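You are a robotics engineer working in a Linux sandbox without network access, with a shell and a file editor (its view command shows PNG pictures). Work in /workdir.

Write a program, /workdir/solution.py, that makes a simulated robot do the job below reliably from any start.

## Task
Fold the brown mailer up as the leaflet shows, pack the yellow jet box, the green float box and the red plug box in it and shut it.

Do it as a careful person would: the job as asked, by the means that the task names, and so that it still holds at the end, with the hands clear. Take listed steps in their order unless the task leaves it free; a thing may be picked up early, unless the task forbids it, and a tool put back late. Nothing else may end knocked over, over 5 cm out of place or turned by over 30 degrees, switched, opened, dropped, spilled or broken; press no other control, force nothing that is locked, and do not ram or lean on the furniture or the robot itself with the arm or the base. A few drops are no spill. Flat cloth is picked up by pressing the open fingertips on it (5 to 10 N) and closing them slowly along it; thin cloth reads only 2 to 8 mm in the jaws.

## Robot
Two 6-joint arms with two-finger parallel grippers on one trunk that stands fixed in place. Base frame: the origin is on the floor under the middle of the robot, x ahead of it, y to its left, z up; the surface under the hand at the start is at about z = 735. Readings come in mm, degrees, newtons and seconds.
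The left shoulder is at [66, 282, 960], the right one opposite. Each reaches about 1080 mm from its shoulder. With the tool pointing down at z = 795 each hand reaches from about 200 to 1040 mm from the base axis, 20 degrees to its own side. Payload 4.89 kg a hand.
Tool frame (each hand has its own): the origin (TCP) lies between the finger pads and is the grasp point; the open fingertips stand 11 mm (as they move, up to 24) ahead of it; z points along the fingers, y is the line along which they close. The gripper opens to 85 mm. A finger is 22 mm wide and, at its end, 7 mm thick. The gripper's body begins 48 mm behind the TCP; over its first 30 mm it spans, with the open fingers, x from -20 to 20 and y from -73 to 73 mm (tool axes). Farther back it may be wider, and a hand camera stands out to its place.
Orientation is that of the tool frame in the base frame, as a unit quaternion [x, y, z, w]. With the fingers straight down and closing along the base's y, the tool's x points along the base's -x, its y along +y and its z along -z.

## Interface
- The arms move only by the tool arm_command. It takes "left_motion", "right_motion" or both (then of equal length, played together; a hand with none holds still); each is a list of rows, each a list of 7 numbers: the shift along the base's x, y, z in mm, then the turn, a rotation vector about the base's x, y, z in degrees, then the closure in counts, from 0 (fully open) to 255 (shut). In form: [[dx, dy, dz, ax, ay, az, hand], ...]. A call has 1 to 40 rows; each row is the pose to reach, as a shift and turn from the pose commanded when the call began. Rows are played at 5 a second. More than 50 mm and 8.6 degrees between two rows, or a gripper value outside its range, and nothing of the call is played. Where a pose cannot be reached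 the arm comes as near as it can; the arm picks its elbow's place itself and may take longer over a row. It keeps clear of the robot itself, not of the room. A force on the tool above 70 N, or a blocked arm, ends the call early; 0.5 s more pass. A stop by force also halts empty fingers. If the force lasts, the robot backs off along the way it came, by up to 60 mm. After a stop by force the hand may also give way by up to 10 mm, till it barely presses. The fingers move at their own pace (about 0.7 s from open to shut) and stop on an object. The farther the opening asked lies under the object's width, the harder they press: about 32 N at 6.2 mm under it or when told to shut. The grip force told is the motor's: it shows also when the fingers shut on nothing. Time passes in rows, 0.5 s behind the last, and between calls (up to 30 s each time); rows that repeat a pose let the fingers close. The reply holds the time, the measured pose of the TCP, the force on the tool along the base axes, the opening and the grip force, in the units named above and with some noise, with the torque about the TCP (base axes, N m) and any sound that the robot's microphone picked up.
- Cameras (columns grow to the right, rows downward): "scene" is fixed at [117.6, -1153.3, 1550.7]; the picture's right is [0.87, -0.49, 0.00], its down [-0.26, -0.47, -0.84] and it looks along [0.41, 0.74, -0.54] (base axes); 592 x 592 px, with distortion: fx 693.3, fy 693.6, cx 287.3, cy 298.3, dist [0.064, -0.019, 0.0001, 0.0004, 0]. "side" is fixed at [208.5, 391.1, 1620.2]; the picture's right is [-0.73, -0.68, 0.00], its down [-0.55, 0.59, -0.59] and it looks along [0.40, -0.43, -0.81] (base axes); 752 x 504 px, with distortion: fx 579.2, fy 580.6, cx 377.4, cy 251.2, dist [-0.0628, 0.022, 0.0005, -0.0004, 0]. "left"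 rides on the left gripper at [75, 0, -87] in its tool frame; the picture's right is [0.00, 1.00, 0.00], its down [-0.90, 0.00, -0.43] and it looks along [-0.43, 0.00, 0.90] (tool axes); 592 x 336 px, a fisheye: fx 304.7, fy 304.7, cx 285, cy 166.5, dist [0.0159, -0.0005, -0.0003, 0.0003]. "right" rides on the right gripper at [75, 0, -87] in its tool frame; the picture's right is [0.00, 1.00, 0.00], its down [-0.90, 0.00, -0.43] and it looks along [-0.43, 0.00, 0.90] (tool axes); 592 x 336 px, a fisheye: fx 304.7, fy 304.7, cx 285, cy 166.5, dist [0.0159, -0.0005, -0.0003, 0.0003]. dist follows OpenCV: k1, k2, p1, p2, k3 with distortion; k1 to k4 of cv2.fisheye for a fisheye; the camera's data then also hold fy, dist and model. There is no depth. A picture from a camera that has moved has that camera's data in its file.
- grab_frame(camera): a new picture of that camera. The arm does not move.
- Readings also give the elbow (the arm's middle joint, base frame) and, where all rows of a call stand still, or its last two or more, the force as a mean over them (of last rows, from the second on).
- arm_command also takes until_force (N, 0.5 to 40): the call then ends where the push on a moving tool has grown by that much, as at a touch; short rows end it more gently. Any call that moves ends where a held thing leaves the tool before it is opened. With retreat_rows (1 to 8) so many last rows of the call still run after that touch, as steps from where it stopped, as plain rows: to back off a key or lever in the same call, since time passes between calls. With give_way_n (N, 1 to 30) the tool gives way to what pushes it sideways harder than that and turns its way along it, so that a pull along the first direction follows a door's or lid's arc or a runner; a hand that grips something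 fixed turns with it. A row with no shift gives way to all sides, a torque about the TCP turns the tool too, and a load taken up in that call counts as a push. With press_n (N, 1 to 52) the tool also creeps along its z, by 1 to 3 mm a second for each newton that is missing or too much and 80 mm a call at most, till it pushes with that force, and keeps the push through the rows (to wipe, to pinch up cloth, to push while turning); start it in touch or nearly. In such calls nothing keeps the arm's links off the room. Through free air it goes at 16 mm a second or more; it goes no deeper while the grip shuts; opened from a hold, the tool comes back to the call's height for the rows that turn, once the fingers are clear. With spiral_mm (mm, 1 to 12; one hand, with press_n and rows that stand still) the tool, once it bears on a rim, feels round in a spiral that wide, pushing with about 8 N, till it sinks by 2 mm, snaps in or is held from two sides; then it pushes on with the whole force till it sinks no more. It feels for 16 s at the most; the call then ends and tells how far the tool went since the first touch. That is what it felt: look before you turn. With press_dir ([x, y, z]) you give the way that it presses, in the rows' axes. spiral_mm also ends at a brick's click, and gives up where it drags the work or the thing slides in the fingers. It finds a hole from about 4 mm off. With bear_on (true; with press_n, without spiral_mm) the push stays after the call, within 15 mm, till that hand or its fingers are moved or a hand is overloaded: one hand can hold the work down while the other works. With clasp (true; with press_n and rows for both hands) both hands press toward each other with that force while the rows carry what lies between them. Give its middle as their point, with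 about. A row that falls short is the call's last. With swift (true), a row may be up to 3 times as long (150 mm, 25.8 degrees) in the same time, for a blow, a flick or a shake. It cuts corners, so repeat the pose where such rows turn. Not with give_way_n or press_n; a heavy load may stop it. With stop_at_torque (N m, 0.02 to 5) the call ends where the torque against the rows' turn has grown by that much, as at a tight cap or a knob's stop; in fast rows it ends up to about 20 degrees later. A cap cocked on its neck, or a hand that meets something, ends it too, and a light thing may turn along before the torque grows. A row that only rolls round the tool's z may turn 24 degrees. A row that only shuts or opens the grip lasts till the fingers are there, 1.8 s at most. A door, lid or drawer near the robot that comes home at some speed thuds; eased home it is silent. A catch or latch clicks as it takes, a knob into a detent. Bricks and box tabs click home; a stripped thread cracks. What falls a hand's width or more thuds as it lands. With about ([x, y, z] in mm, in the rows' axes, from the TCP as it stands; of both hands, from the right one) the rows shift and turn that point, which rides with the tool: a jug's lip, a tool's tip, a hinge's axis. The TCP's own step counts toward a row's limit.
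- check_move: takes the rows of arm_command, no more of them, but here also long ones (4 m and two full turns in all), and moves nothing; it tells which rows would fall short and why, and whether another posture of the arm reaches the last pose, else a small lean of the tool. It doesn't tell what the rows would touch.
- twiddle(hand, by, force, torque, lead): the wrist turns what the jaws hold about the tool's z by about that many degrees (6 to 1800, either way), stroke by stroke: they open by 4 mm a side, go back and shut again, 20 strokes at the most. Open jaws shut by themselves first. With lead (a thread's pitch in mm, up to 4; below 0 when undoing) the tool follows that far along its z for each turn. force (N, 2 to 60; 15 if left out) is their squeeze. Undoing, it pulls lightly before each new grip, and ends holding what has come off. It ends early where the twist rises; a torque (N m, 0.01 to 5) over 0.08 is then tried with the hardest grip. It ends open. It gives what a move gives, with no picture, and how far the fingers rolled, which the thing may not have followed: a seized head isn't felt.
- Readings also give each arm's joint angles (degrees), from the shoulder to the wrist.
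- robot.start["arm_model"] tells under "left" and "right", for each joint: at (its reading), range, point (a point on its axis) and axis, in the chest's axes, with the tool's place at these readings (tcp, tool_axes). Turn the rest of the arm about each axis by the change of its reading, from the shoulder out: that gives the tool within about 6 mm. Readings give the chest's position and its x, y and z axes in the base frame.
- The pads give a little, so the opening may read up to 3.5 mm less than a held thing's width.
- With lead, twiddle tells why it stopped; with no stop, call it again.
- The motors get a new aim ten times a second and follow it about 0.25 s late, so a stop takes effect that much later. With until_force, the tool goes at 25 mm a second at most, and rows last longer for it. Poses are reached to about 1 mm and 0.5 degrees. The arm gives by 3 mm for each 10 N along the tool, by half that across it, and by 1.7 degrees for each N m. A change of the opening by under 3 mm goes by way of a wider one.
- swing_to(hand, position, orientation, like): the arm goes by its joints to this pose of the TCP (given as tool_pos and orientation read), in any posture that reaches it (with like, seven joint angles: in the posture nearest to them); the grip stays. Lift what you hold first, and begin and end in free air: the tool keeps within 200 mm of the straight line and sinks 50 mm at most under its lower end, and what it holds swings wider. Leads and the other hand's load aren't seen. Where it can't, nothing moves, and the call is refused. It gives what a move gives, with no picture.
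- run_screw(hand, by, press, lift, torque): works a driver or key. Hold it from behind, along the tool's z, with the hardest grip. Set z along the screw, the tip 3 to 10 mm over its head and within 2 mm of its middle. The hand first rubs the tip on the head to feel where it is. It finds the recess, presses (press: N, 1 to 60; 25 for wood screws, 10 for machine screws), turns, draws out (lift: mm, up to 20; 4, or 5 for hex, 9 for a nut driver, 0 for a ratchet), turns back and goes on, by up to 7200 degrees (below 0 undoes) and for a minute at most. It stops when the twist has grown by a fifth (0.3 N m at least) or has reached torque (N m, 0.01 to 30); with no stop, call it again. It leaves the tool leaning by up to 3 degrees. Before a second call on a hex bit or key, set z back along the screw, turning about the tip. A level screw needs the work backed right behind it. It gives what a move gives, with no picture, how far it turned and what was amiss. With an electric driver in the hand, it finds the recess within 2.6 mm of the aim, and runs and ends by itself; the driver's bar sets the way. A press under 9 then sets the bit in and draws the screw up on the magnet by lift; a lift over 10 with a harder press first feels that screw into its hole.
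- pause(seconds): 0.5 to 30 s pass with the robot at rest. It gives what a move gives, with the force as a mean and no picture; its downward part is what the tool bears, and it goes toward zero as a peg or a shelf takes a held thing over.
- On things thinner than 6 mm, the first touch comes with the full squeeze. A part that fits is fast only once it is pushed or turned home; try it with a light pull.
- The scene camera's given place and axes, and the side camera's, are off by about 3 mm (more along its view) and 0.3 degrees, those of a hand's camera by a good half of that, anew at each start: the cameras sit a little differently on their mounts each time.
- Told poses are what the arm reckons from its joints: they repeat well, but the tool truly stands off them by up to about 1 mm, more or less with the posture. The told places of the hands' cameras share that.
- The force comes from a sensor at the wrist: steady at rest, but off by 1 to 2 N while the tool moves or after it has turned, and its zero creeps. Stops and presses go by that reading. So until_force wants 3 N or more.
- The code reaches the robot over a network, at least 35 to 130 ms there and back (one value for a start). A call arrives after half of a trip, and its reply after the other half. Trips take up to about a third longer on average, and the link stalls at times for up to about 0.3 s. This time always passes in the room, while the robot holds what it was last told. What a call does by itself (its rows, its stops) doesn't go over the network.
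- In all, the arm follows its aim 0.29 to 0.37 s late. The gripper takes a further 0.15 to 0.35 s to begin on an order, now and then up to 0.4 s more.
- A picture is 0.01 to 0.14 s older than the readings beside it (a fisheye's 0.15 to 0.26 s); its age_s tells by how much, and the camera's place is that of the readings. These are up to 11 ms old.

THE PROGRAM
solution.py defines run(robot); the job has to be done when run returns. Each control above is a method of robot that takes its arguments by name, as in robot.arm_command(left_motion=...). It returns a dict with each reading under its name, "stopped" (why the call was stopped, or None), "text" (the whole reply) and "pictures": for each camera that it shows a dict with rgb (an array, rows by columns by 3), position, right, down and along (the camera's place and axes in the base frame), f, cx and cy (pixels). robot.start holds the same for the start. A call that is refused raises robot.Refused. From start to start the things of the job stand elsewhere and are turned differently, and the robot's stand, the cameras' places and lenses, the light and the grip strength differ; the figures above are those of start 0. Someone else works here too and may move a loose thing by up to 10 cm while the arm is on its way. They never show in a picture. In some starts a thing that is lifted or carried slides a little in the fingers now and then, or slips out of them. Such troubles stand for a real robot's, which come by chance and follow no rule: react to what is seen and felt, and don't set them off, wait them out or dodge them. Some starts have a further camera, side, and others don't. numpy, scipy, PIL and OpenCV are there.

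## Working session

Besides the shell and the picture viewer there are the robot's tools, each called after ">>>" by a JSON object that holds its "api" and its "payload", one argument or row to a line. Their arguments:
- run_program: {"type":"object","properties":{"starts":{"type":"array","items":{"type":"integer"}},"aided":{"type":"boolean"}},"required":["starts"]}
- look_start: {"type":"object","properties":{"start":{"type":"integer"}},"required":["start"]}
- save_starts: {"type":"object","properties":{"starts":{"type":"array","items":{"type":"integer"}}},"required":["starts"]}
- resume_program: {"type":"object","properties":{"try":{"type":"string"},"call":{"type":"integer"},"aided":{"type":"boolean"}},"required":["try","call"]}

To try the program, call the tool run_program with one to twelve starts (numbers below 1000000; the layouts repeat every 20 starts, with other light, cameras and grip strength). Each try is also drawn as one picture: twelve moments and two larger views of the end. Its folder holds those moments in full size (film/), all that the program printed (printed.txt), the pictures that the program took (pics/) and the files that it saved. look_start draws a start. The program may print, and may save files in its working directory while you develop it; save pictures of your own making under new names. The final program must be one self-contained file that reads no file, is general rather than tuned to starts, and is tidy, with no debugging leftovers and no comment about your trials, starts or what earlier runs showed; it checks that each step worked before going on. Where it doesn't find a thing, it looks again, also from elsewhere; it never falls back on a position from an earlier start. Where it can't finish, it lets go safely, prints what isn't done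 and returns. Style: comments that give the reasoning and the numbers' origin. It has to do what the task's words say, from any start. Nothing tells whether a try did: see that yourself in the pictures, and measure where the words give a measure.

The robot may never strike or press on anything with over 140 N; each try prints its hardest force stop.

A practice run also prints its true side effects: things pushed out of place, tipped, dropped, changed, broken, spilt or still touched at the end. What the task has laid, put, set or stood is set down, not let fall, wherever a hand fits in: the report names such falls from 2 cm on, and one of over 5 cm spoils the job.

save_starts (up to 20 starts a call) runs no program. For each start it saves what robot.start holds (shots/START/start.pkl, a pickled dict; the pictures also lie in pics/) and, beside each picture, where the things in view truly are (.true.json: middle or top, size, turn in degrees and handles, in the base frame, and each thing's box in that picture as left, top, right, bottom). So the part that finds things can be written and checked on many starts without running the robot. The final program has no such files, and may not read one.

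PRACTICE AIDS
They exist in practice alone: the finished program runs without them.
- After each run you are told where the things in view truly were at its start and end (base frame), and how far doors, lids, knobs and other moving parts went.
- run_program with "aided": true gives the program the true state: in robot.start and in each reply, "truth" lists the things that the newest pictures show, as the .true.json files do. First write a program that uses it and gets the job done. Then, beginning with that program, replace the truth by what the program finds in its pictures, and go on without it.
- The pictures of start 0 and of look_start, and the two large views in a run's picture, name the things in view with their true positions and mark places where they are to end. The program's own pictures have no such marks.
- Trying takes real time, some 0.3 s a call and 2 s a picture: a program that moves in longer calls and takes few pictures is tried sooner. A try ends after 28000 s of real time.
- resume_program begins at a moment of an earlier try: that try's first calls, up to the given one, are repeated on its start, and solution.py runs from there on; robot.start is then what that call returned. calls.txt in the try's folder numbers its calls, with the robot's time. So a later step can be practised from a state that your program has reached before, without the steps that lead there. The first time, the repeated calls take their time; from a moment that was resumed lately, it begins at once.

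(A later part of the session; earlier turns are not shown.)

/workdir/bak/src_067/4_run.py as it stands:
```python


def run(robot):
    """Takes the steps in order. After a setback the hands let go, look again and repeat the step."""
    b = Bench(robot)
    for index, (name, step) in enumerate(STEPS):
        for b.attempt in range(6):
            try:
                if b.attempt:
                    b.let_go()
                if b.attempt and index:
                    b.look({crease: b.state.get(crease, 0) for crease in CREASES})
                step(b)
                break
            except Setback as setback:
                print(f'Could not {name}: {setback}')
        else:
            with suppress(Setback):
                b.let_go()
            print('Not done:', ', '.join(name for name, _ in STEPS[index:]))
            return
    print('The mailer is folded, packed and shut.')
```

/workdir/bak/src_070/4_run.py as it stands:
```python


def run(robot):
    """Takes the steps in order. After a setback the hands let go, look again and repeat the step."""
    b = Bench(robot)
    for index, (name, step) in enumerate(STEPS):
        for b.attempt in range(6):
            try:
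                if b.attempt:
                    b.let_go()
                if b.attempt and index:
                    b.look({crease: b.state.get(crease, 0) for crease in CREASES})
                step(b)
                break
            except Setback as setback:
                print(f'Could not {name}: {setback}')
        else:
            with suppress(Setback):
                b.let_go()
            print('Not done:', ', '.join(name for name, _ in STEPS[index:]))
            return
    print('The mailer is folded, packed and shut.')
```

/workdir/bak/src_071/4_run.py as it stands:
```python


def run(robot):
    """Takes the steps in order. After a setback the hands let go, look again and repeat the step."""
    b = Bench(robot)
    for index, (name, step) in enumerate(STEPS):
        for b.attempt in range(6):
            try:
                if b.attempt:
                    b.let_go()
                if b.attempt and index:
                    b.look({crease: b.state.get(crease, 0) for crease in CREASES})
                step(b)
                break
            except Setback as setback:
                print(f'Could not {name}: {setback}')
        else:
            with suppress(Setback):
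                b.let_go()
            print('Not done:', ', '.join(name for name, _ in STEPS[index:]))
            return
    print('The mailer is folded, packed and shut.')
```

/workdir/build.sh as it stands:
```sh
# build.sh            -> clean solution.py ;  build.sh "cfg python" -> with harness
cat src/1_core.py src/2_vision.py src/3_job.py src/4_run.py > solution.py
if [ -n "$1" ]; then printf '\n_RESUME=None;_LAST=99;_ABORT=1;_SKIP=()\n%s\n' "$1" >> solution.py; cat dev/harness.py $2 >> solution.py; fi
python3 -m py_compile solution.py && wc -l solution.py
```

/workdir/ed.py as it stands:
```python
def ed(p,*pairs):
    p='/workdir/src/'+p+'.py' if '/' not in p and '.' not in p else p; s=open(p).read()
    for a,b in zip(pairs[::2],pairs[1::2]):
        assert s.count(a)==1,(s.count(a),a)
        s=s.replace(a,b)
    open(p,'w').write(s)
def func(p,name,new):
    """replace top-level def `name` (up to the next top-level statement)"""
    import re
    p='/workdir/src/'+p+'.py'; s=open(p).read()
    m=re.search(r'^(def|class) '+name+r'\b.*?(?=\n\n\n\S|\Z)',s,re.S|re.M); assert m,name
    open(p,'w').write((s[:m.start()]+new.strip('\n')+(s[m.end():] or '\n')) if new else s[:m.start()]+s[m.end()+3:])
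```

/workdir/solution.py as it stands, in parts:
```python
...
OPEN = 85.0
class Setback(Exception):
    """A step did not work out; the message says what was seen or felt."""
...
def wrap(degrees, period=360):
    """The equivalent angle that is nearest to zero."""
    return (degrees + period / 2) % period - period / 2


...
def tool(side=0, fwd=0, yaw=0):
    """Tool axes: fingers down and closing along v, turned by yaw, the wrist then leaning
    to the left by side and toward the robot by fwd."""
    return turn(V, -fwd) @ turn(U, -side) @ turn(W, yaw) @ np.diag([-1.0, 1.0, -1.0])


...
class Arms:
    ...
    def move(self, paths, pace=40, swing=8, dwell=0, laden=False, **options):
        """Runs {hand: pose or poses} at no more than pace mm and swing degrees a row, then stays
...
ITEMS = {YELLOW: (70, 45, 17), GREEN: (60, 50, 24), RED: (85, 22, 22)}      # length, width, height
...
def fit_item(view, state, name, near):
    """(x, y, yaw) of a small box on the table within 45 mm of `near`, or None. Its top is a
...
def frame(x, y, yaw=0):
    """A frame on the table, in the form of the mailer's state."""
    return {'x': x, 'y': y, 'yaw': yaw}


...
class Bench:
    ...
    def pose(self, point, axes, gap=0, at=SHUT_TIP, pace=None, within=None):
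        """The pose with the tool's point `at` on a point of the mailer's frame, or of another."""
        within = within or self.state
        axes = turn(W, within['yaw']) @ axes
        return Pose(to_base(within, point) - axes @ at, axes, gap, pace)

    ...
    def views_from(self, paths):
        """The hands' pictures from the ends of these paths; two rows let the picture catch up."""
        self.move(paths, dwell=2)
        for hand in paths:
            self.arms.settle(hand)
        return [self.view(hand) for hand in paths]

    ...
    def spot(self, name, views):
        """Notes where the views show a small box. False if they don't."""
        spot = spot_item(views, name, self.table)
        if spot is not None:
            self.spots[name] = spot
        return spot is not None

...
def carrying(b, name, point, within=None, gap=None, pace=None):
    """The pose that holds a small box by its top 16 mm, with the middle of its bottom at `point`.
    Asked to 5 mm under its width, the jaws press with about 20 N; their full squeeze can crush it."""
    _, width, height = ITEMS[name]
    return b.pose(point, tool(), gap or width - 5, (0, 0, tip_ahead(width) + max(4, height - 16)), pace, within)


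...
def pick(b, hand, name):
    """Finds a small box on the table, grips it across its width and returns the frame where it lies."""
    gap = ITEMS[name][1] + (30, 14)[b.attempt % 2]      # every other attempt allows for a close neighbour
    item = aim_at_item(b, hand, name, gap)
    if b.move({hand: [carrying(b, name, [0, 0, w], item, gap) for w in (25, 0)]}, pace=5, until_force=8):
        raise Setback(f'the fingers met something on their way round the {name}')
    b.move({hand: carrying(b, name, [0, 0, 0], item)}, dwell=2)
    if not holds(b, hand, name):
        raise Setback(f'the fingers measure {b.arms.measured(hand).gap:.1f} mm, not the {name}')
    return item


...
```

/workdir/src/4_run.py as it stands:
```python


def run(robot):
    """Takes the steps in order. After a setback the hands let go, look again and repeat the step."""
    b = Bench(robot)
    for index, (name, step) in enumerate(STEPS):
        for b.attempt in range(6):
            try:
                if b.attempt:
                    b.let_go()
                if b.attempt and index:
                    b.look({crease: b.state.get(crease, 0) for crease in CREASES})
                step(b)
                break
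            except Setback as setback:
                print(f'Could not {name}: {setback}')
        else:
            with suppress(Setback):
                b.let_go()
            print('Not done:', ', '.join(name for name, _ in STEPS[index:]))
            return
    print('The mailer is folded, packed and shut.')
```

```bash
cd /workdir && python3 - <<'E'
from ed import ed,func
ed('2_vision',"""        score = fill
""","""        score = fill ** 4       # colour has to outweigh the sharper edges of print and fingers
""","""if fill > 0.3 and score > 0.002 else None""","""if fill > 0.3 and score > 0.003 * fill ** 4 else None""")
func('3_job','aim_at_item','''
def aim_at_item(b, hand, name):
    """Hovers over a small box, then turned with it and just above it, until two looks agree on its
    frame: it may be moved while the hand is on its way."""
    item, low, gap = frame(*b.spots[name]), False, ITEMS[name][1] + 30
    for _ in range(6):
        hover = b.arms.aim[hand] if low else b.pose([0, 0, 130], tool(), OPEN, within=item)
        view, = b.views_from({hand: hover})
        found = fit_item(view, b.state, name, b.spots[name]) if b.spot(name, [view]) else None
        if found is None:
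            item, low = frame(*b.spots[name]), False
            continue
        bias = np.clip(item['yaw'], -20, 20)    # the wrist keeps to its side, but within 110 degrees of straight
        last, item = item, frame(*found[:2], bias + wrap(found[2] - bias, 180))
        if low and np.linalg.norm(found[:2] - [last['x'], last['y']]) < 8 and abs(item['yaw'] - last['yaw']) < 10:
            return item
        b.move({hand: carrying(b, name, [0, 0, 70], item, gap)})
        low = not b.move({hand: carrying(b, name, [0, 0, 30], item, gap)}, pace=5, until_force=8)
    raise Setback(f'the {name} is not where it was last seen')
''')
ed('3_job',"""    gap = ITEMS[name][1] + (30, 14)[b.attempt % 2]      # every other attempt allows for a close neighbour
    item = aim_at_item(b, hand, name, gap)
    if b.move({hand: [carrying(b, name, [0, 0, w], item, gap) for w in (25, 0)]}""","""    item = aim_at_item(b, hand, name)
    gap = ITEMS[name][1] + (30, 14)[b.attempt % 2]      # every other attempt allows for a close neighbour
    if b.move({hand: [carrying(b, name, [0, 0, w], item, gap) for w in (30, 25, 0)]}""")
E
sh build.sh; awk 'length>118' solution.py; grep -n "aim_at_item" solution.py; sh build.sh "_LAST=0;_ABORT=3" && sed -i 's/+ (30, 14)\[b.attempt % 2\]/+ (14, 14)[b.attempt % 2]/' solution.py
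```

```text
1308 solution.py
649:def aim_at_item(b, hand, name):
683:    item = aim_at_item(b, hand, name)
1395 solution.py
```

>>> {"api": "run_program", "payload": {
  "starts": [8003]
}}

```text
start 8003: the program ran to its end; ended at 92 s after 59 calls; force stops 0; side effects: none; picture: runs/075_start8003/film.png
truly, at the start (base frame, mm): brown mailer middle [539.0, -71.0, 736.0], turned -78.0 degrees; yellow jet box middle [602.0, 192.0, 743.0], turned 32.0 degrees; brown mailer inside top [543.0, -71.0, 738.0], turned -78.0 degrees; green float box middle [760.0, 123.0, 747.0], turned 25.0 degrees; red plug box middle [496.0, -364.0, 746.0], turned -92.0 degrees; brown mailer right inner wall middle [580.0, -259.0, 736.0], turned to 0.0 degrees (shut 90.0, open 0.0); brown mailer right wall top middle [572.0, -225.0, 736.0], turned to 0.0 degrees (shut 90.0, open 0.0); brown mailer left inner wall middle [499.0, 116.0, 736.0], turned to 0.0 degrees (shut 90.0, open 0.0); brown mailer right front ear middle [479.0, -196.0, 736.0], turned to -0.0 degrees (shut 90.0, open 0.0); brown mailer right outer wall middle [565.0, -190.0, 736.0], turned to -0.0 degrees (shut 90.0, open 0.0); brown mailer left wall top middle [506.0, 82.0, 736.0], turned to 0.0 degrees (shut 90.0, open 0.0); brown mailer left back ear middle [600.0, 53.0, 736.0], turned to 0.0 degrees (shut 90.0, open 0.0); brown mailer left outer wall middle [514.0, 47.0, 736.0], turned to -0.0 degrees (shut 90.0, open 0.0); brown mailer right back ear middle [645.0, -160.0, 736.0], turned to 0.0 degrees (shut 90.0, open 0.0); brown mailer left lid wing middle [686.0, 63.0, 736.0], turned to 0.0 degrees (shut 90.0, open 0.0); mailer leaflet middle [806.0, -439.0, 868.0], turned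 -91.0 degrees
truly, at the end (base frame, mm): brown mailer middle [519.0, -8.0, 737.0], turned -87.0 degrees; yellow jet box middle [665.0, 274.0, 743.0], turned 0.0 degrees; brown mailer inside top [523.0, -8.0, 738.0], turned -87.0 degrees; green float box middle [804.0, 220.0, 747.0], turned 0.0 degrees; red plug box middle [496.0, -364.0, 746.0], turned -92.0 degrees; brown mailer left inner wall middle [509.0, 184.0, 737.0], turned to 0.0 degrees (shut 90.0, open 0.0); brown mailer right inner wall middle [528.0, -200.0, 737.0], turned to -0.0 degrees (shut 90.0, open 0.0); brown mailer left wall top middle [511.0, 149.0, 737.0], turned to -0.0 degrees (shut 90.0, open 0.0); brown mailer right wall top middle [526.0, -165.0, 737.0], turned to -0.0 degrees (shut 90.0, open 0.0); brown mailer left outer wall middle [513.0, 113.0, 737.0], turned to 0.1 degrees (shut 90.0, open 0.0); brown mailer right outer wall middle [524.0, -129.0, 737.0], turned to 0.0 degrees (shut 90.0, open 0.0); brown mailer left front ear middle [428.0, 97.0, 737.0], turned to 0.0 degrees (shut 90.0, open 0.0); brown mailer right front ear middle [439.0, -121.0, 737.0], turned to 0.0 degrees (shut 90.0, open 0.0); brown mailer left back ear middle [598.0, 105.0, 737.0], turned to 0.1 degrees (shut 90.0, open 0.0); brown mailer right back ear middle [609.0, -113.0, 737.0], turned to 0.4 degrees (shut 90.0, open 0.0); brown mailer left lid wing middle [685.0, 101.0, 737.0], turned to 0.3 degrees (shut 90.0, open 0.0)
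truly, parts that move: brown mailer right inner wall turns from 90 (shut) to 0 (open) degrees: 0 at the start, 0 to 0 on the way, -0 at the end; brown mailer right wall top turns from 90 (shut) to 0 (open) degrees: 0 at the start, 0 to 0 on the way, -0 at the end; brown mailer left inner wall turns from 90 (shut) to 0 (open) degrees: 0 at the start, 0 to 0 on the way, 0 at the end; brown mailer right front ear turns from 90 (shut) to 0 (open) degrees: -0 at the start, -0 to -0 on the way, 0 at the end; brown mailer right outer wall turns from 90 (shut) to 0 (open) degrees: -0 at the start, -0 to -0 on the way, 0 at the end; brown mailer left wall top turns from 90 (shut) to 0 (open) degrees: 0 at the start, 0 to 0 on the way, -0 at the end; brown mailer left back ear turns from 90 (shut) to 0 (open) degrees: 0 at the start, 0 to 0.1 on the way, 0.1 at the end; brown mailer left outer wall turns from 90 (shut) to 0 (open) degrees: -0 at the start, -0 to 0.1 on the way, 0.1 at the end
```

```bash
cd /workdir && grep -n "SETBACK\|ITEM\|pick+" runs/075_start8003/log.txt | cut -c1-120; sh build.sh && cp solution.py bak/solution_076.py && cp -r src bak/src_076 && grep -c "_RESUME\|_DROP\|truth" solution.py
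```

```text
8:ITEM 4 yel [602.25298956 190.72306215  32.        ]
12:ITEM 5 yel [604.26709354 190.61615708  32.        ]
13:15 pick+4 t=18 |l[120,244,1] e[0.6,-0.3,-0.6] F[1,0,0] o59.2 
14:16 pick+6 t=20 |l[120,244,2] e[0.6,-0.4,-0.3] F[0,0,0] o44.9 
22:ITEM 6 gre [761.10035037 121.84306535  25.        ]
26:ITEM 7 gre [761.86358939 121.55138746  25.        ]
27:29 pick+4 t=41 |l[259,144,5] e[0.5,0.6,-0.2] F[0,1,0] o63.9 
28:30 pick+6 t=43 |l[259,144,5] e[0.5,0.8,-0.1] F[0,0,0] o49.6 
1308 solution.py
0
```

>>> {"api": "run_program", "payload": {
  "starts": [9004,9005,9007,9008,9009,9014,9016,9017,9018,9019,9000,9003]
}}

```text
start 9004: the program ran to its end; ended at 610 s after 305 calls; force stops 0; side effects: none; picture: runs/076_start9004/film.png
truly, at the start (base frame, mm): brown mailer middle [562.0, -25.0, 736.0], turned -94.0 degrees; yellow jet box middle [810.0, 238.0, 743.0], turned -166.0 degrees; brown mailer inside top [566.0, -26.0, 738.0], turned -94.0 degrees; green float box middle [646.0, 343.0, 747.0], turned 105.0 degrees; red plug box middle [647.0, -239.0, 746.0], turned 112.0 degrees; mailer leaflet middle [877.0, -389.0, 868.0], turned -94.0 degrees; brown mailer right lid wing middle [725.0, -139.0, 736.0], turned to 0.0 degrees (shut 90.0, open 0.0); brown mailer right back ear middle [638.0, -140.0, 736.0], turned to 0.0 degrees (shut 90.0, open 0.0); brown mailer right inner wall middle [547.0, -217.0, 736.0], turned to 0.0 degrees (shut 90.0, open 0.0); brown mailer right wall top middle [550.0, -182.0, 736.0], turned to 0.0 degrees (shut 90.0, open 0.0); brown mailer right outer wall middle [553.0, -146.0, 736.0], turned to -0.0 degrees (shut 90.0, open 0.0); brown mailer left inner wall middle [576.0, 166.0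, 736.0], turned to 0.0 degrees (shut 90.0, open 0.0); brown mailer lid middle [733.0, -38.0, 736.0], turned to -0.0 degrees (shut 90.0, open 0.0); brown mailer left wall top middle [573.0, 131.0, 736.0], turned to 0.0 degrees (shut 90.0, open 0.0); brown mailer back wall middle [648.0, -32.0, 736.0], turned to -0.0 degrees (shut 90.0, open 0.0); brown mailer left back ear middle [655.0, 77.0, 736.0], turned to 0.0 degrees (shut 90.0, open 0.0)
truly, at the end (base frame, mm): brown mailer middle [563.0, 49.0, 736.0], turned -90.0 degrees; yellow jet box middle [565.0, 68.0, 746.0], turned -179.0 degrees; brown mailer inside top [567.0, 49.0, 738.0], turned -90.0 degrees; green float box middle [565.0, 77.0, 767.0], turned -179.0 degrees; red plug box middle [567.0, 18.0, 749.0], turned 180.0 degrees; brown mailer left wall top middle [563.0, 134.0, 801.0], turned to 92.0 degrees (shut 90.0, open 0.0); brown mailer right wall top middle [564.0, -36.0, 802.0], turned to 89.0 degrees (shut 90.0, open 0.0); brown mailer left outer wall middle [563.0, 137.0, 769.0], turned to 89.6 degrees (shut 90.0, open 0.0); brown mailer right outer wall middle [564.0, -40.0, 769.0], turned to 89.6 degrees (shut 90.0, open 0.0); brown mailer left lid wing middle [565.0, 126.0, 775.0], turned to 90.4 degrees (shut 90.0, open 0.0); brown mailer right lid wing middle [565.0, -28.0, 775.0], turned to 89.1 degrees (shut 90.0, open 0.0); brown mailer left front ear middle [533.0, 134.0, 768.0], turned to 89.5 degrees (shut 90.0, open 0.0); brown mailer left inner wall middle [563.0, 130.0, 769.0], turned to 87.3 degrees (shut 90.0, open 0.0); brown mailer right inner wall middle [564.0, -33.0, 770.0], turned to 90.3 degrees (shut 90.0, open 0.0); brown mailer left back ear middle [593.0, 134.0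, 767.0], turned to 89.5 degrees (shut 90.0, open 0.0); brown mailer lid middle [564.0, 49.0, 799.0], turned to 91.5 degrees (shut 90.0, open 0.0)
truly, parts that move: brown mailer right lid wing turns from 90 (shut) to 0 (open) degrees: 0 at the start, 0 to 157.5 on the way, 89.1 at the end; brown mailer right back ear turns from 90 (shut) to 0 (open) degrees: 0 at the start, -70.9 to 150.8 on the way, 89.5 at the end; brown mailer right inner wall turns from 90 (shut) to 0 (open) degrees: 0 at the start, 0 to 109.2 on the way, 90.3 at the end; brown mailer right wall top turns from 90 (shut) to 0 (open) degrees: 0 at the start, -0.8 to 91.6 on the way, 89 at the end; brown mailer right outer wall turns from 90 (shut) to 0 (open) degrees: -0 at the start, -0 to 90.4 on the way, 89.6 at the end; brown mailer left inner wall turns from 90 (shut) to 0 (open) degrees: 0 at the start, 0 to 134.4 on the way, 87.3 at the end; brown mailer lid turns from 90 (shut) to 0 (open) degrees: -0 at the start, -43.3 to 91.6 on the way, 91.5 at the end; brown mailer left wall top turns from 90 (shut) to 0 (open) degrees: 0 at the start, -0.8 to 92.9 on the way, 92 at the end
The mailer is folded, packed and shut.

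start 9005: the program ran to its end; ended at 664 s after 338 calls; force stops 0; side effects: none; picture: runs/076_start9005/film.png
truly, at the start (base frame, mm): brown mailer middle [621.0, 161.0, 736.0], turned -134.0 degrees; yellow jet box middle [486.0, 317.0, 743.0], turned -45.0 degrees; brown mailer inside top [624.0, 158.0, 738.0], turned -134.0 degrees; green float box middle [640.0, 396.0, 747.0], turned -118.0 degrees; red plug box middle [552.0, -269.0, 746.0], turned 122.0 degrees; brown mailer right back ear middle [606.0, 23.0, 736.0], turned to 0.0 degrees (shut 90.0, open 0.0); brown mailer right lid wing middle [673.0, -32.0, 736.0], turned to 0.0 degrees (shut 90.0, open 0.0); brown mailer right inner wall middle [487.0, 23.0, 736.0], turned to 0.0 degrees (shut 90.0, open 0.0); brown mailer right wall top middle [511.0, 49.0, 736.0], turned to 0.0 degrees (shut 90.0, open 0.0); brown mailer right outer wall middle [537.0, 74.0, 736.0], turned to -0.0 degrees (shut 90.0, open 0.0); brown mailer left front ear middle [637.0, 298.0, 736.0], turned to -0.0 degrees (shut 90.0, open 0.0); mailer leaflet middle [741.0, -347.0, 868.0], turned -89.0 degrees; brown mailer lid middle [744.0, 40.0, 736.0], turned to -0.0 degrees (shut 90.0, open 0.0); brown mailer back wall middle [683.0, 100.0, 736.0], turned to -0.0 degrees (shut 90.0, open 0.0); brown mailer right front ear middle [484.0, 143.0, 736.0], turned to -0.0 degrees (shut 90.0, open 0.0); brown mailer tuck flap middle [802.0, -17.0, 736.0], turned to -0.0 degrees (shut 90.0, open 0.0)
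truly, at the end (base frame, mm): brown mailer middle [479.0, 94.0, 736.0], turned -89.0 degrees; yellow jet box middle [481.0, 119.0, 746.0], turned 2.0 degrees; brown mailer inside top [483.0, 94.0, 738.0], turned -89.0 degrees; green float box middle [481.0, 128.0, 767.0], turned -178.0 degrees; red plug box middle [482.0, 64.0, 749.0], turned -179.0 degrees; brown mailer left wall top middle [478.0, 179.0, 801.0], turned to 91.2 degrees (shut 90.0, open 0.0); brown mailer right wall top middle [481.0, 9.0, 801.0], turned to 90.8 degrees (shut 90.0, open 0.0); brown mailer left outer wall middle [478.0, 183.0, 769.0], turned to 89.6 degrees (shut 90.0, open 0.0); brown mailer left lid wing middle [481.0, 171.0, 775.0], turned to 89.8 degrees (shut 90.0, open 0.0); brown mailer right outer wall middle [481.0, 6.0, 769.0], turned to 89.6 degrees (shut 90.0, open 0.0); brown mailer right lid wing middle [483.0, 17.0, 775.0], turned to 90.0 degrees (shut 90.0, open 0.0); brown mailer left inner wall middle [478.0, 176.0, 769.0], turned to 88.2 degrees (shut 90.0, open 0.0); brown mailer left front ear middle [448.0, 179.0, 768.0], turned to 89.5 degrees (shut 90.0, open 0.0); brown mailer right front ear middle [451.0, 9.0, 768.0], turned to 89.5 degrees (shut 90.0, open 0.0); brown mailer right inner wall middle [481.0, 13.0, 769.0], turned to 88.6 degrees (shut 90.0, open 0.0); brown mailer left back ear middle [508.0, 180.0, 768.0], turned to 89.5 degrees (shut 90.0, open 0.0)
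truly, parts that move: brown mailer right back ear turns from 90 (shut) to 0 (open) degrees: 0 at the start, -74.5 to 152 on the way, 89.5 at the end; brown mailer right lid wing turns from 90 (shut) to 0 (open) degrees: 0 at the start, 0 to 159.3 on the way, 90 at the end; brown mailer right inner wall turns from 90 (shut) to 0 (open) degrees: 0 at the start, 0 to 109.2 on the way, 88.6 at the end; brown mailer right wall top turns from 90 (shut) to 0 (open) degrees: 0 at the start, -0.9 to 94.6 on the way, 90.8 at the end; brown mailer right outer wall turns from 90 (shut) to 0 (open) degrees: -0 at the start, -0 to 90.4 on the way, 89.6 at the end; brown mailer left front ear turns from 90 (shut) to 0 (open) degrees: -0 at the start, -73.2 to 161.2 on the way, 89.5 at the end; brown mailer lid turns from 90 (shut) to 0 (open) degrees: -0 at the start, -43.9 to 92.6 on the way, 92.6 at the end; brown mailer back wall turns from 90 (shut) to 0 (open) degrees: -0 at the start, -0 to 161.8 on the way, 89.9 at the end
Could not pack the red plug box: stopped in row 17 (right hand): the held thing left the tool; the commanded pose is now the measured one
The mailer is folded, packed and shut.

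start 9007: the program ran to its end; ended at 771 s after 370 calls; force stops 0; side effects: none; picture: runs/076_start9007/film.png
truly, at the start (base frame, mm): brown mailer middle [640.0, -17.0, 736.0], turned 141.0 degrees; yellow jet box middle [795.0, 95.0, 743.0], turned -68.0 degrees; brown mailer inside top [638.0, -20.0, 738.0], turned 141.0 degrees; green float box middle [558.0, 214.0, 747.0], turned -176.0 degrees; red plug box middle [554.0, -410.0, 746.0], turned -62.0 degrees; brown mailer lid middle [533.0, -151.0, 736.0], turned to -0.0 degrees (shut 90.0, open 0.0); brown mailer tuck flap middle [482.0, -214.0, 736.0], turned to -0.0 degrees (shut 90.0, open 0.0); brown mailer left lid wing middle [611.0, -214.0, 736.0], turned to 0.0 degrees (shut 90.0, open 0.0); brown mailer right front ear middle [609.0, 117.0, 736.0], turned to -0.0 degrees (shut 90.0, open 0.0); brown mailer back wall middle [586.0, -85.0, 736.0], turned to -0.0 degrees (shut 90.0, open 0.0); brown mailer right lid wing middle [454.0, -87.0, 736.0], turned to 0.0 degrees (shut 90.0, open 0.0); brown mailer left back ear middle [671.0, -152.0, 736.0], turned to 0.0 degrees (shut 90.0, open 0.0); brown mailer right inner wall middle [490.0, 103.0, 736.0], turned to 0.0 degrees (shut 90.0, open 0.0); brown mailer right wall top middle [518.0, 81.0, 736.0], turned to 0.0 degrees (shut 90.0, open 0.0); brown mailer right outer wall middle [546.0, 59.0, 736.0], turned to -0.0 degrees (shut 90.0, open 0.0); brown mailer right back ear middle [502.0, -15.0, 736.0], turned to 0.0 degrees (shut 90.0, open 0.0)
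truly, at the end (base frame, mm): brown mailer middle [521.0, -7.0, 736.0], turned -95.0 degrees; yellow jet box middle [525.0, 13.0, 746.0], turned -4.0 degrees; brown mailer inside top [525.0, -7.0, 738.0], turned -95.0 degrees; green float box middle [526.0, 21.0, 767.0], turned 176.0 degrees; red plug box middle [523.0, -38.0, 749.0], turned -4.0 degrees; brown mailer left wall top middle [528.0, 78.0, 801.0], turned to 92.8 degrees (shut 90.0, open 0.0); brown mailer right wall top middle [515.0, -92.0, 801.0], turned to 92.7 degrees (shut 90.0, open 0.0); brown mailer left outer wall middle [528.0, 81.0, 769.0], turned to 89.6 degrees (shut 90.0, open 0.0); brown mailer left lid wing middle [530.0, 70.0, 775.0], turned to 90.0 degrees (shut 90.0, open 0.0); brown mailer right outer wall middle [514.0, -95.0, 769.0], turned to 89.6 degrees (shut 90.0, open 0.0); brown mailer left front ear middle [498.0, 80.0, 768.0], turned to 89.5 degrees (shut 90.0, open 0.0); brown mailer right lid wing middle [517.0, -84.0, 775.0], turned to 90.0 degrees (shut 90.0, open 0.0); brown mailer left inner wall middle [528.0, 74.0, 769.0], turned to 86.5 degrees (shut 90.0, open 0.0); brown mailer right front ear middle [485.0, -89.0, 768.0], turned to 89.5 degrees (shut 90.0, open 0.0); brown mailer right inner wall middle [515.0, -88.0, 769.0], turned to 86.7 degrees (shut 90.0, open 0.0); brown mailer left back ear middle [558.0, 76.0, 767.0], turned to 89.5 degrees (shut 90.0, open 0.0)
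truly, parts that move: brown mailer lid turns from 90 (shut) to 0 (open) degrees: -0 at the start, -44.5 to 92 on the way, 91.9 at the end; brown mailer tuck flap turns from 90 (shut) to 0 (open) degrees: -0 at the start, -11.6 to 120.5 on the way, 87.6 at the end; brown mailer left lid wing turns from 90 (shut) to 0 (open) degrees: 0 at the start, 0 to 159.1 on the way, 90 at the end; brown mailer right front ear turns from 90 (shut) to 0 (open) degrees: -0 at the start, -74.3 to 159.7 on the way, 89.5 at the end; brown mailer back wall turns from 90 (shut) to 0 (open) degrees: -0 at the start, -0 to 161.3 on the way, 90.6 at the end; brown mailer right lid wing turns from 90 (shut) to 0 (open) degrees: 0 at the start, 0 to 159.2 on the way, 90 at the end; brown mailer left back ear turns from 90 (shut) to 0 (open) degrees: 0 at the start, -72.5 to 153.5 on the way, 89.5 at the end; brown mailer right inner wall turns from 90 (shut) to 0 (open) degrees: 0 at the start, 0 to 108.3 on the way, 86.7 at the end
The mailer is folded, packed and shut.

start 9008: the program ran to its end; ended at 585 s after 278 calls; force stops 0; side effects: none; picture: runs/076_start9008/film.png
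truly, at the start (base frame, mm): brown mailer middle [612.0, -107.0, 736.0], turned -86.0 degrees; yellow jet box middle [626.0, 184.0, 743.0], turned -65.0 degrees; brown mailer inside top [616.0, -106.0, 738.0], turned -86.0 degrees; green float box middle [832.0, 306.0, 747.0], turned 103.0 degrees; red plug box middle [571.0, -453.0, 746.0], turned 82.0 degrees; brown mailer right front ear middle [535.0, -221.0, 736.0], turned to -0.0 degrees (shut 90.0, open 0.0); brown mailer right wall top middle [623.0, -263.0, 736.0], turned to 0.0 degrees (shut 90.0, open 0.0); brown mailer right outer wall middle [620.0, -227.0, 736.0], turned to -0.0 degrees (shut 90.0, open 0.0); brown mailer right inner wall middle [625.0, -298.0, 736.0], turned to 0.0 degrees (shut 90.0, open 0.0); brown mailer front wall middle [526.0, -112.0, 736.0], turned to 0.0 degrees (shut 90.0, open 0.0); brown mailer right back ear middle [704.0, -210.0, 736.0], turned to 0.0 degrees (shut 90.0, open 0.0); brown mailer left inner wall middle [600.0, 85.0, 736.0], turned to 0.0 degrees (shut 90.0, open 0.0); brown mailer left wall top middle [602.0, 50.0, 736.0], turned to 0.0 degrees (shut 90.0, open 0.0); brown mailer back wall middle [699.0, -101.0, 736.0], turned to -0.0 degrees (shut 90.0, open 0.0); brown mailer left outer wall middle [605.0, 14.0, 736.0], turned to -0.0 degrees (shut 90.0, open 0.0); brown mailer left back ear middle [690.0, 7.0, 736.0], turned to 0.0 degrees (shut 90.0, open 0.0)
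truly, at the end (base frame, mm): brown mailer middle [558.0, -3.0, 736.0], turned -89.0 degrees; brown mailer inside top [562.0, -3.0, 738.0], turned -89.0 degrees; red plug box middle [559.0, -32.0, 749.0], turned 1.0 degrees; brown mailer left wall top middle [558.0, 82.0, 801.0], turned to 92.1 degrees (shut 90.0, open 0.0); brown mailer right wall top middle [559.0, -88.0, 801.0], turned to 91.8 degrees (shut 90.0, open 0.0); brown mailer left outer wall middle [558.0, 86.0, 769.0], turned to 89.6 degrees (shut 90.0, open 0.0); brown mailer right outer wall middle [559.0, -91.0, 769.0], turned to 89.6 degrees (shut 90.0, open 0.0); brown mailer left lid wing middle [561.0, 74.0, 775.0], turned to 90.3 degrees (shut 90.0, open 0.0); brown mailer right lid wing middle [562.0, -79.0, 775.0], turned to 91.4 degrees (shut 90.0, open 0.0); brown mailer left front ear middle [527.0, 82.0, 768.0], turned to 89.5 degrees (shut 90.0, open 0.0); brown mailer right front ear middle [529.0, -88.0, 768.0], turned to 89.5 degrees (shut 90.0, open 0.0); brown mailer right inner wall middle [559.0, -84.0, 769.0], turned to 87.6 degrees (shut 90.0, open 0.0); brown mailer left inner wall middle [558.0, 79.0, 769.0], turned to 87.3 degrees (shut 90.0, open 0.0); brown mailer right back ear middle [590.0, -88.0, 768.0], turned to 89.5 degrees (shut 90.0, open 0.0); brown mailer left back ear middle [588.0, 83.0, 768.0], turned to 89.5 degrees (shut 90.0, open 0.0); brown mailer lid middle [561.0, -3.0, 799.0], turned to 93.1 degrees (shut 90.0, open 0.0)
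truly, parts that move: brown mailer right front ear turns from 90 (shut) to 0 (open) degrees: -0 at the start, -71.8 to 159.5 on the way, 89.5 at the end; brown mailer right wall top turns from 90 (shut) to 0 (open) degrees: 0 at the start, -0.9 to 92.3 on the way, 91.8 at the end; brown mailer right outer wall turns from 90 (shut) to 0 (open) degrees: -0 at the start, -0 to 90.4 on the way, 89.6 at the end; brown mailer right inner wall turns from 90 (shut) to 0 (open) degrees: 0 at the start, 0 to 109.7 on the way, 87.6 at the end; brown mailer front wall turns from 90 (shut) to 0 (open) degrees: 0 at the start, 0 to 161.3 on the way, 89.6 at the end; brown mailer right back ear turns from 90 (shut) to 0 (open) degrees: 0 at the start, -72.1 to 155.2 on the way, 89.5 at the end; brown mailer left inner wall turns from 90 (shut) to 0 (open) degrees: 0 at the start, 0 to 109.8 on the way, 87.3 at the end; brown mailer left wall top turns from 90 (shut) to 0 (open) degrees: 0 at the start, 0 to 94.4 on the way, 92.1 at the end
The mailer is folded, packed and shut.

start 9009: the program ran to its end; ended at 777 s after 366 calls; force stops 0; side effects: none; picture: runs/076_start9009/film.png
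truly, at the start (base frame, mm): brown mailer middle [748.0, 52.0, 736.0], turned 130.0 degrees; yellow jet box middle [554.0, 302.0, 743.0], turned 82.0 degrees; brown mailer inside top [745.0, 50.0, 738.0], turned 130.0 degrees; green float box middle [672.0, 425.0, 747.0], turned -128.0 degrees; red plug box middle [562.0, -338.0, 746.0], turned 147.0 degrees; brown mailer left lid wing middle [680.0, -135.0, 736.0], turned to 0.0 degrees (shut 90.0, open 0.0); brown mailer lid middle [616.0, -57.0, 736.0], turned to -0.0 degrees (shut 90.0, open 0.0); brown mailer tuck flap middle [553.0, -109.0, 736.0], turned to -0.0 degrees (shut 90.0, open 0.0); brown mailer left back ear middle [752.0, -86.0, 736.0], turned to 0.0 degrees (shut 90.0, open 0.0); brown mailer back wall middle [681.0, -3.0, 736.0], turned to -0.0 degrees (shut 90.0, open 0.0); brown mailer right inner wall middle [625.0, 200.0, 736.0], turned to 0.0 degrees (shut 90.0, open 0.0); brown mailer right lid wing middle [551.0, 21.0, 736.0], turned to 0.0 degrees (shut 90.0, open 0.0); brown mailer right wall top middle [648.0, 173.0, 736.0], turned to 0.0 degrees (shut 90.0, open 0.0); brown mailer right back ear middle [613.0, 82.0, 736.0], turned to 0.0 degrees (shut 90.0, open 0.0); brown mailer left outer wall middle [825.0, -41.0, 736.0], turned to -0.0 degrees (shut 90.0, open 0.0); brown mailer left wall top middle [848.0, -69.0, 736.0], turned to 0.0 degrees (shut 90.0, open 0.0)
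truly, at the end (base frame, mm): brown mailer middle [562.0, 56.0, 736.0], turned -93.0 degrees; yellow jet box middle [566.0, 81.0, 746.0], turned -2.0 degrees; green float box middle [566.0, 90.0, 767.0], turned 178.0 degrees; red plug box middle [564.0, 25.0, 749.0], turned 177.0 degrees; brown mailer right wall top middle [558.0, -29.0, 801.0], turned to 92.0 degrees (shut 90.0, open 0.0); brown mailer left wall top middle [566.0, 141.0, 801.0], turned to 92.7 degrees (shut 90.0, open 0.0); brown mailer right outer wall middle [558.0, -33.0, 769.0], turned to 89.6 degrees (shut 90.0, open 0.0); brown mailer left outer wall middle [566.0, 144.0, 769.0], turned to 89.6 degrees (shut 90.0, open 0.0); brown mailer left lid wing middle [567.0, 133.0, 775.0], turned to 89.6 degrees (shut 90.0, open 0.0); brown mailer right lid wing middle [560.0, -21.0, 775.0], turned to 91.4 degrees (shut 90.0, open 0.0); brown mailer right inner wall middle [559.0, -25.0, 769.0], turned to 87.3 degrees (shut 90.0, open 0.0); brown mailer left inner wall middle [566.0, 137.0, 769.0], turned to 86.6 degrees (shut 90.0, open 0.0); brown mailer left back ear middle [596.0, 140.0, 767.0], turned to 89.5 degrees (shut 90.0, open 0.0); brown mailer lid middle [563.0, 56.0, 799.0], turned to 91.7 degrees (shut 90.0, open 0.0); brown mailer front wall middle [508.0, 58.0, 769.0], turned to 89.6 degrees (shut 90.0, open 0.0); brown mailer tuck flap middle [511.0, 58.0, 768.0], turned to 87.9 degrees (shut 90.0, open 0.0)
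truly, parts that move: brown mailer left lid wing turns from 90 (shut) to 0 (open) degrees: 0 at the start, 0 to 158.3 on the way, 89.6 at the end; brown mailer lid turns from 90 (shut) to 0 (open) degrees: -0 at the start, -45 to 91.7 on the way, 91.7 at the end; brown mailer tuck flap turns from 90 (shut) to 0 (open) degrees: -0 at the start, -10.3 to 121 on the way, 87.9 at the end; brown mailer left back ear turns from 90 (shut) to 0 (open) degrees: 0 at the start, -71.4 to 155.3 on the way, 89.5 at the end; brown mailer back wall turns from 90 (shut) to 0 (open) degrees: -0 at the start, -0 to 161 on the way, 90.8 at the end; brown mailer right inner wall turns from 90 (shut) to 0 (open) degrees: 0 at the start, 0 to 134.7 on the way, 87.3 at the end; brown mailer right lid wing turns from 90 (shut) to 0 (open) degrees: 0 at the start, 0 to 161.3 on the way, 91.4 at the end; brown mailer right wall top turns from 90 (shut) to 0 (open) degrees: 0 at the start, -0.9 to 92.3 on the way, 92 at the end
The mailer is folded, packed and shut.

start 9014: the program ran to its end; ended at 499 s after 244 calls; force stops 0; side effects: none; picture: runs/076_start9014/film.png
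truly, at the start (base frame, mm): brown mailer middle [510.0, 83.0, 736.0], turned -90.0 degrees; yellow jet box middle [510.0, 402.0, 743.0], turned -81.0 degrees; brown mailer inside top [514.0, 83.0, 738.0], turned -90.0 degrees; green float box middle [678.0, 319.0, 747.0], turned -146.0 degrees; red plug box middle [494.0, -287.0, 746.0], turned -45.0 degrees; brown mailer right inner wall middle [510.0, -109.0, 736.0], turned to 0.0 degrees (shut 90.0, open 0.0); brown mailer right wall top middle [510.0, -74.0, 736.0], turned to 0.0 degrees (shut 90.0, open 0.0); brown mailer right outer wall middle [510.0, -38.0, 736.0], turned to -0.0 degrees (shut 90.0, open 0.0); brown mailer right back ear middle [595.0, -25.0, 736.0], turned to 0.0 degrees (shut 90.0, open 0.0); brown mailer left inner wall middle [509.0, 275.0, 736.0], turned to 0.0 degrees (shut 90.0, open 0.0); brown mailer left wall top middle [509.0, 240.0, 736.0], turned to 0.0 degrees (shut 90.0, open 0.0); brown mailer right front ear middle [425.0, -26.0, 736.0], turned to -0.0 degrees (shut 90.0, open 0.0); brown mailer right lid wing middle [682.0, -17.0, 736.0], turned to 0.0 degrees (shut 90.0, open 0.0); brown mailer left outer wall middle [510.0, 204.0, 736.0], turned to -0.0 degrees (shut 90.0, open 0.0); brown mailer left back ear middle [595.0, 192.0, 736.0], turned to 0.0 degrees (shut 90.0, open 0.0); brown mailer back wall middle [597.0, 83.0, 736.0], turned to -0.0 degrees (shut 90.0, open 0.0)
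truly, at the end (base frame, mm): brown mailer middle [513.0, 83.0, 736.0], turned -86.0 degrees; brown mailer inside top [517.0, 84.0, 738.0], turned -86.0 degrees; green float box middle [515.0, 118.0, 767.0], turned -174.0 degrees; red plug box middle [518.0, 54.0, 749.0], turned 4.0 degrees; brown mailer left wall top middle [508.0, 169.0, 801.0], turned to 90.7 degrees (shut 90.0, open 0.0); brown mailer right wall top middle [519.0, -2.0, 801.0], turned to 91.0 degrees (shut 90.0, open 0.0); brown mailer left outer wall middle [507.0, 172.0, 769.0], turned to 89.6 degrees (shut 90.0, open 0.0); brown mailer right outer wall middle [519.0, -5.0, 769.0], turned to 89.6 degrees (shut 90.0, open 0.0); brown mailer left lid wing middle [510.0, 161.0, 775.0], turned to 89.9 degrees (shut 90.0, open 0.0); brown mailer right lid wing middle [520.0, 7.0, 775.0], turned to 89.7 degrees (shut 90.0, open 0.0); brown mailer left inner wall middle [508.0, 165.0, 769.0], turned to 88.7 degrees (shut 90.0, open 0.0); brown mailer left front ear middle [477.0, 166.0, 768.0], turned to 89.5 degrees (shut 90.0, open 0.0); brown mailer right inner wall middle [518.0, 2.0, 769.0], turned to 88.4 degrees (shut 90.0, open 0.0); brown mailer right front ear middle [488.0, -3.0, 768.0], turned to 89.5 degrees (shut 90.0, open 0.0); brown mailer right back ear middle [548.0, 0.0, 767.0], turned to 89.5 degrees (shut 90.0, open 0.0); brown mailer left back ear middle [537.0, 170.0, 767.0], turned to 89.5 degrees (shut 90.0, open 0.0)
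truly, parts that move: brown mailer right inner wall turns from 90 (shut) to 0 (open) degrees: 0 at the start, 0 to 109.8 on the way, 88.4 at the end; brown mailer right wall top turns from 90 (shut) to 0 (open) degrees: 0 at the start, -0.9 to 91.2 on the way, 91 at the end; brown mailer right outer wall turns from 90 (shut) to 0 (open) degrees: -0 at the start, -0 to 90.4 on the way, 89.6 at the end; brown mailer right back ear turns from 90 (shut) to 0 (open) degrees: 0 at the start, -72.2 to 151 on the way, 89.5 at the end; brown mailer left inner wall turns from 90 (shut) to 0 (open) degrees: 0 at the start, 0 to 109.2 on the way, 88.7 at the end; brown mailer left wall top turns from 90 (shut) to 0 (open) degrees: 0 at the start, -0.9 to 94 on the way, 90.7 at the end; brown mailer right front ear turns from 90 (shut) to 0 (open) degrees: -0 at the start, -73.6 to 160.6 on the way, 89.5 at the end; brown mailer right lid wing turns from 90 (shut) to 0 (open) degrees: 0 at the start, 0 to 158.8 on the way, 89.7 at the end
The mailer is folded, packed and shut.

start 9016: the program ran to its end; ended at 583 s after 288 calls; force stops 0; side effects: none; picture: runs/076_start9016/film.png
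truly, at the start (base frame, mm): brown mailer middle [649.0, 125.0, 736.0], turned -82.0 degrees; yellow jet box middle [675.0, 502.0, 743.0], turned 157.0 degrees; brown mailer inside top [653.0, 125.0, 738.0], turned -82.0 degrees; green float box middle [550.0, 420.0, 747.0], turned -153.0 degrees; red plug box middle [565.0, -117.0, 746.0], turned -165.0 degrees; brown mailer right front ear middle [579.0, 6.0, 736.0], turned to -0.0 degrees (shut 90.0, open 0.0); brown mailer right outer wall middle [665.0, 5.0, 736.0], turned to -0.0 degrees (shut 90.0, open 0.0); brown mailer right wall top middle [670.0, -31.0, 736.0], turned to 0.0 degrees (shut 90.0, open 0.0); brown mailer front wall middle [564.0, 113.0, 736.0], turned to 0.0 degrees (shut 90.0, open 0.0); brown mailer right inner wall middle [675.0, -65.0, 736.0], turned to 0.0 degrees (shut 90.0, open 0.0); brown mailer left inner wall middle [623.0, 315.0, 736.0], turned to 0.0 degrees (shut 90.0, open 0.0); brown mailer right back ear middle [748.0, 29.0, 736.0], turned to 0.0 degrees (shut 90.0, open 0.0); brown mailer left wall top middle [628.0, 280.0, 736.0], turned to 0.0 degrees (shut 90.0, open 0.0); brown mailer left front ear middle [550.0, 221.0, 736.0], turned to -0.0 degrees (shut 90.0, open 0.0); brown mailer back wall middle [735.0, 137.0, 736.0], turned to -0.0 degrees (shut 90.0, open 0.0); brown mailer left outer wall middle [633.0, 245.0, 736.0], turned to -0.0 degrees (shut 90.0, open 0.0)
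truly, at the end (base frame, mm): brown mailer middle [562.0, 147.0, 736.0], turned -88.0 degrees; yellow jet box middle [564.0, 166.0, 746.0], turned -179.0 degrees; brown mailer inside top [566.0, 147.0, 738.0], turned -88.0 degrees; green float box middle [565.0, 175.0, 767.0], turned -179.0 degrees; red plug box middle [567.0, 116.0, 749.0], turned -179.0 degrees; brown mailer left wall top middle [560.0, 232.0, 801.0], turned to 91.9 degrees (shut 90.0, open 0.0); brown mailer right wall top middle [565.0, 62.0, 801.0], turned to 92.0 degrees (shut 90.0, open 0.0); brown mailer left outer wall middle [560.0, 235.0, 769.0], turned to 89.6 degrees (shut 90.0, open 0.0); brown mailer left lid wing middle [562.0, 224.0, 775.0], turned to 90.9 degrees (shut 90.0, open 0.0); brown mailer right outer wall middle [565.0, 58.0, 769.0], turned to 89.6 degrees (shut 90.0, open 0.0); brown mailer left inner wall middle [560.0, 228.0, 769.0], turned to 87.4 degrees (shut 90.0, open 0.0); brown mailer right lid wing middle [567.0, 70.0, 775.0], turned to 90.3 degrees (shut 90.0, open 0.0); brown mailer left front ear middle [530.0, 231.0, 768.0], turned to 89.5 degrees (shut 90.0, open 0.0); brown mailer right front ear middle [535.0, 61.0, 768.0], turned to 89.5 degrees (shut 90.0, open 0.0); brown mailer right inner wall middle [565.0, 66.0, 769.0], turned to 87.4 degrees (shut 90.0, open 0.0); brown mailer left back ear middle [590.0, 233.0, 767.0], turned to 89.5 degrees (shut 90.0, open 0.0)
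truly, parts that move: brown mailer right front ear turns from 90 (shut) to 0 (open) degrees: -0 at the start, -67.4 to 158.5 on the way, 89.5 at the end; brown mailer right outer wall turns from 90 (shut) to 0 (open) degrees: -0 at the start, -0 to 90.4 on the way, 89.6 at the end; brown mailer right wall top turns from 90 (shut) to 0 (open) degrees: 0 at the start, -0.8 to 92.7 on the way, 92 at the end; brown mailer front wall turns from 90 (shut) to 0 (open) degrees: 0 at the start, 0 to 160.3 on the way, 89.9 at the end; brown mailer right inner wall turns from 90 (shut) to 0 (open) degrees: 0 at the start, 0 to 109.6 on the way, 87.4 at the end; brown mailer left inner wall turns from 90 (shut) to 0 (open) degrees: 0 at the start, 0 to 134.5 on the way, 87.4 at the end; brown mailer right back ear turns from 90 (shut) to 0 (open) degrees: 0 at the start, -72.9 to 155 on the way, 89.5 at the end; brown mailer left wall top turns from 90 (shut) to 0 (open) degrees: 0 at the start, -0.9 to 94.5 on the way, 91.9 at the end
The mailer is folded, packed and shut.

start 9017: the program ran to its end; ended at 702 s after 340 calls; force stops 0; side effects: none; picture: runs/076_start9017/film.png
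truly, at the start (base frame, mm): brown mailer middle [527.0, -133.0, 736.0], turned -97.0 degrees; yellow jet box middle [543.0, 240.0, 743.0], turned -85.0 degrees; brown mailer inside top [531.0, -133.0, 738.0], turned -97.0 degrees; green float box middle [723.0, 82.0, 747.0], turned 163.0 degrees; red plug box middle [620.0, -371.0, 746.0], turned -126.0 degrees; brown mailer left inner wall middle [551.0, 58.0, 736.0], turned to 0.0 degrees (shut 90.0, open 0.0); brown mailer left wall top middle [546.0, 23.0, 736.0], turned to 0.0 degrees (shut 90.0, open 0.0); brown mailer left outer wall middle [542.0, -13.0, 736.0], turned to -0.0 degrees (shut 90.0, open 0.0); brown mailer left front ear middle [456.0, -15.0, 736.0], turned to -0.0 degrees (shut 90.0, open 0.0); brown mailer left back ear middle [625.0, -36.0, 736.0], turned to 0.0 degrees (shut 90.0, open 0.0); brown mailer right inner wall middle [503.0, -324.0, 736.0], turned to 0.0 degrees (shut 90.0, open 0.0); brown mailer right wall top middle [508.0, -289.0, 736.0], turned to 0.0 degrees (shut 90.0, open 0.0); mailer leaflet middle [817.0, -474.0, 868.0], turned -94.0 degrees; brown mailer right back ear middle [598.0, -251.0, 736.0], turned to 0.0 degrees (shut 90.0, open 0.0); brown mailer right outer wall middle [512.0, -253.0, 736.0], turned to -0.0 degrees (shut 90.0, open 0.0); brown mailer right lid wing middle [685.0, -254.0, 736.0], turned to 0.0 degrees (shut 90.0, open 0.0)
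truly, at the end (base frame, mm): brown mailer middle [524.0, -46.0, 736.0], turned -95.0 degrees; yellow jet box middle [527.0, -27.0, 746.0], turned -5.0 degrees; brown mailer inside top [528.0, -47.0, 738.0], turned -95.0 degrees; green float box middle [527.0, -18.0, 767.0], turned 175.0 degrees; red plug box middle [525.0, -78.0, 749.0], turned 174.0 degrees; brown mailer left wall top middle [531.0, 38.0, 801.0], turned to 92.6 degrees (shut 90.0, open 0.0); brown mailer right wall top middle [516.0, -131.0, 801.0], turned to 92.5 degrees (shut 90.0, open 0.0); brown mailer left outer wall middle [532.0, 42.0, 769.0], turned to 89.6 degrees (shut 90.0, open 0.0); brown mailer right outer wall middle [515.0, -135.0, 769.0], turned to 89.6 degrees (shut 90.0, open 0.0); brown mailer left lid wing middle [533.0, 30.0, 775.0], turned to 90.3 degrees (shut 90.0, open 0.0); brown mailer right lid wing middle [519.0, -123.0, 775.0], turned to 91.0 degrees (shut 90.0, open 0.0); brown mailer left inner wall middle [531.0, 35.0, 769.0], turned to 86.8 degrees (shut 90.0, open 0.0); brown mailer left front ear middle [501.0, 41.0, 768.0], turned to 89.5 degrees (shut 90.0, open 0.0); brown mailer right front ear middle [486.0, -128.0, 768.0], turned to 89.5 degrees (shut 90.0, open 0.0); brown mailer right inner wall middle [516.0, -127.0, 769.0], turned to 86.8 degrees (shut 90.0, open 0.0); brown mailer left back ear middle [561.0, 36.0, 768.0], turned to 89.5 degrees (shut 90.0, open 0.0)
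truly, parts that move: brown mailer left inner wall turns from 90 (shut) to 0 (open) degrees: 0 at the start, 0 to 132.1 on the way, 86.8 at the end; brown mailer left wall top turns from 90 (shut) to 0 (open) degrees: 0 at the start, 0 to 93 on the way, 92.6 at the end; brown mailer left outer wall turns from 90 (shut) to 0 (open) degrees: -0 at the start, -0 to 90.4 on the way, 89.6 at the end; brown mailer left front ear turns from 90 (shut) to 0 (open) degrees: -0 at the start, -73.6 to 157.1 on the way, 89.5 at the end; brown mailer left back ear turns from 90 (shut) to 0 (open) degrees: 0 at the start, -71.7 to 157.9 on the way, 89.5 at the end; brown mailer right inner wall turns from 90 (shut) to 0 (open) degrees: 0 at the start, 0 to 106.3 on the way, 86.8 at the end; brown mailer right wall top turns from 90 (shut) to 0 (open) degrees: 0 at the start, -1 to 92.8 on the way, 92.5 at the end; brown mailer right back ear turns from 90 (shut) to 0 (open) degrees: 0 at the start, -71.7 to 154.2 on the way, 89.5 at the end
Could not pack the green float box: stopped in row 23 (left hand): the held thing left the tool; the commanded pose is now the measured one
The mailer is folded, packed and shut.

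start 9018: the program ran to its end; ended at 615 s after 293 calls; force stops 0; side effects: none; picture: runs/076_start9018/film.png
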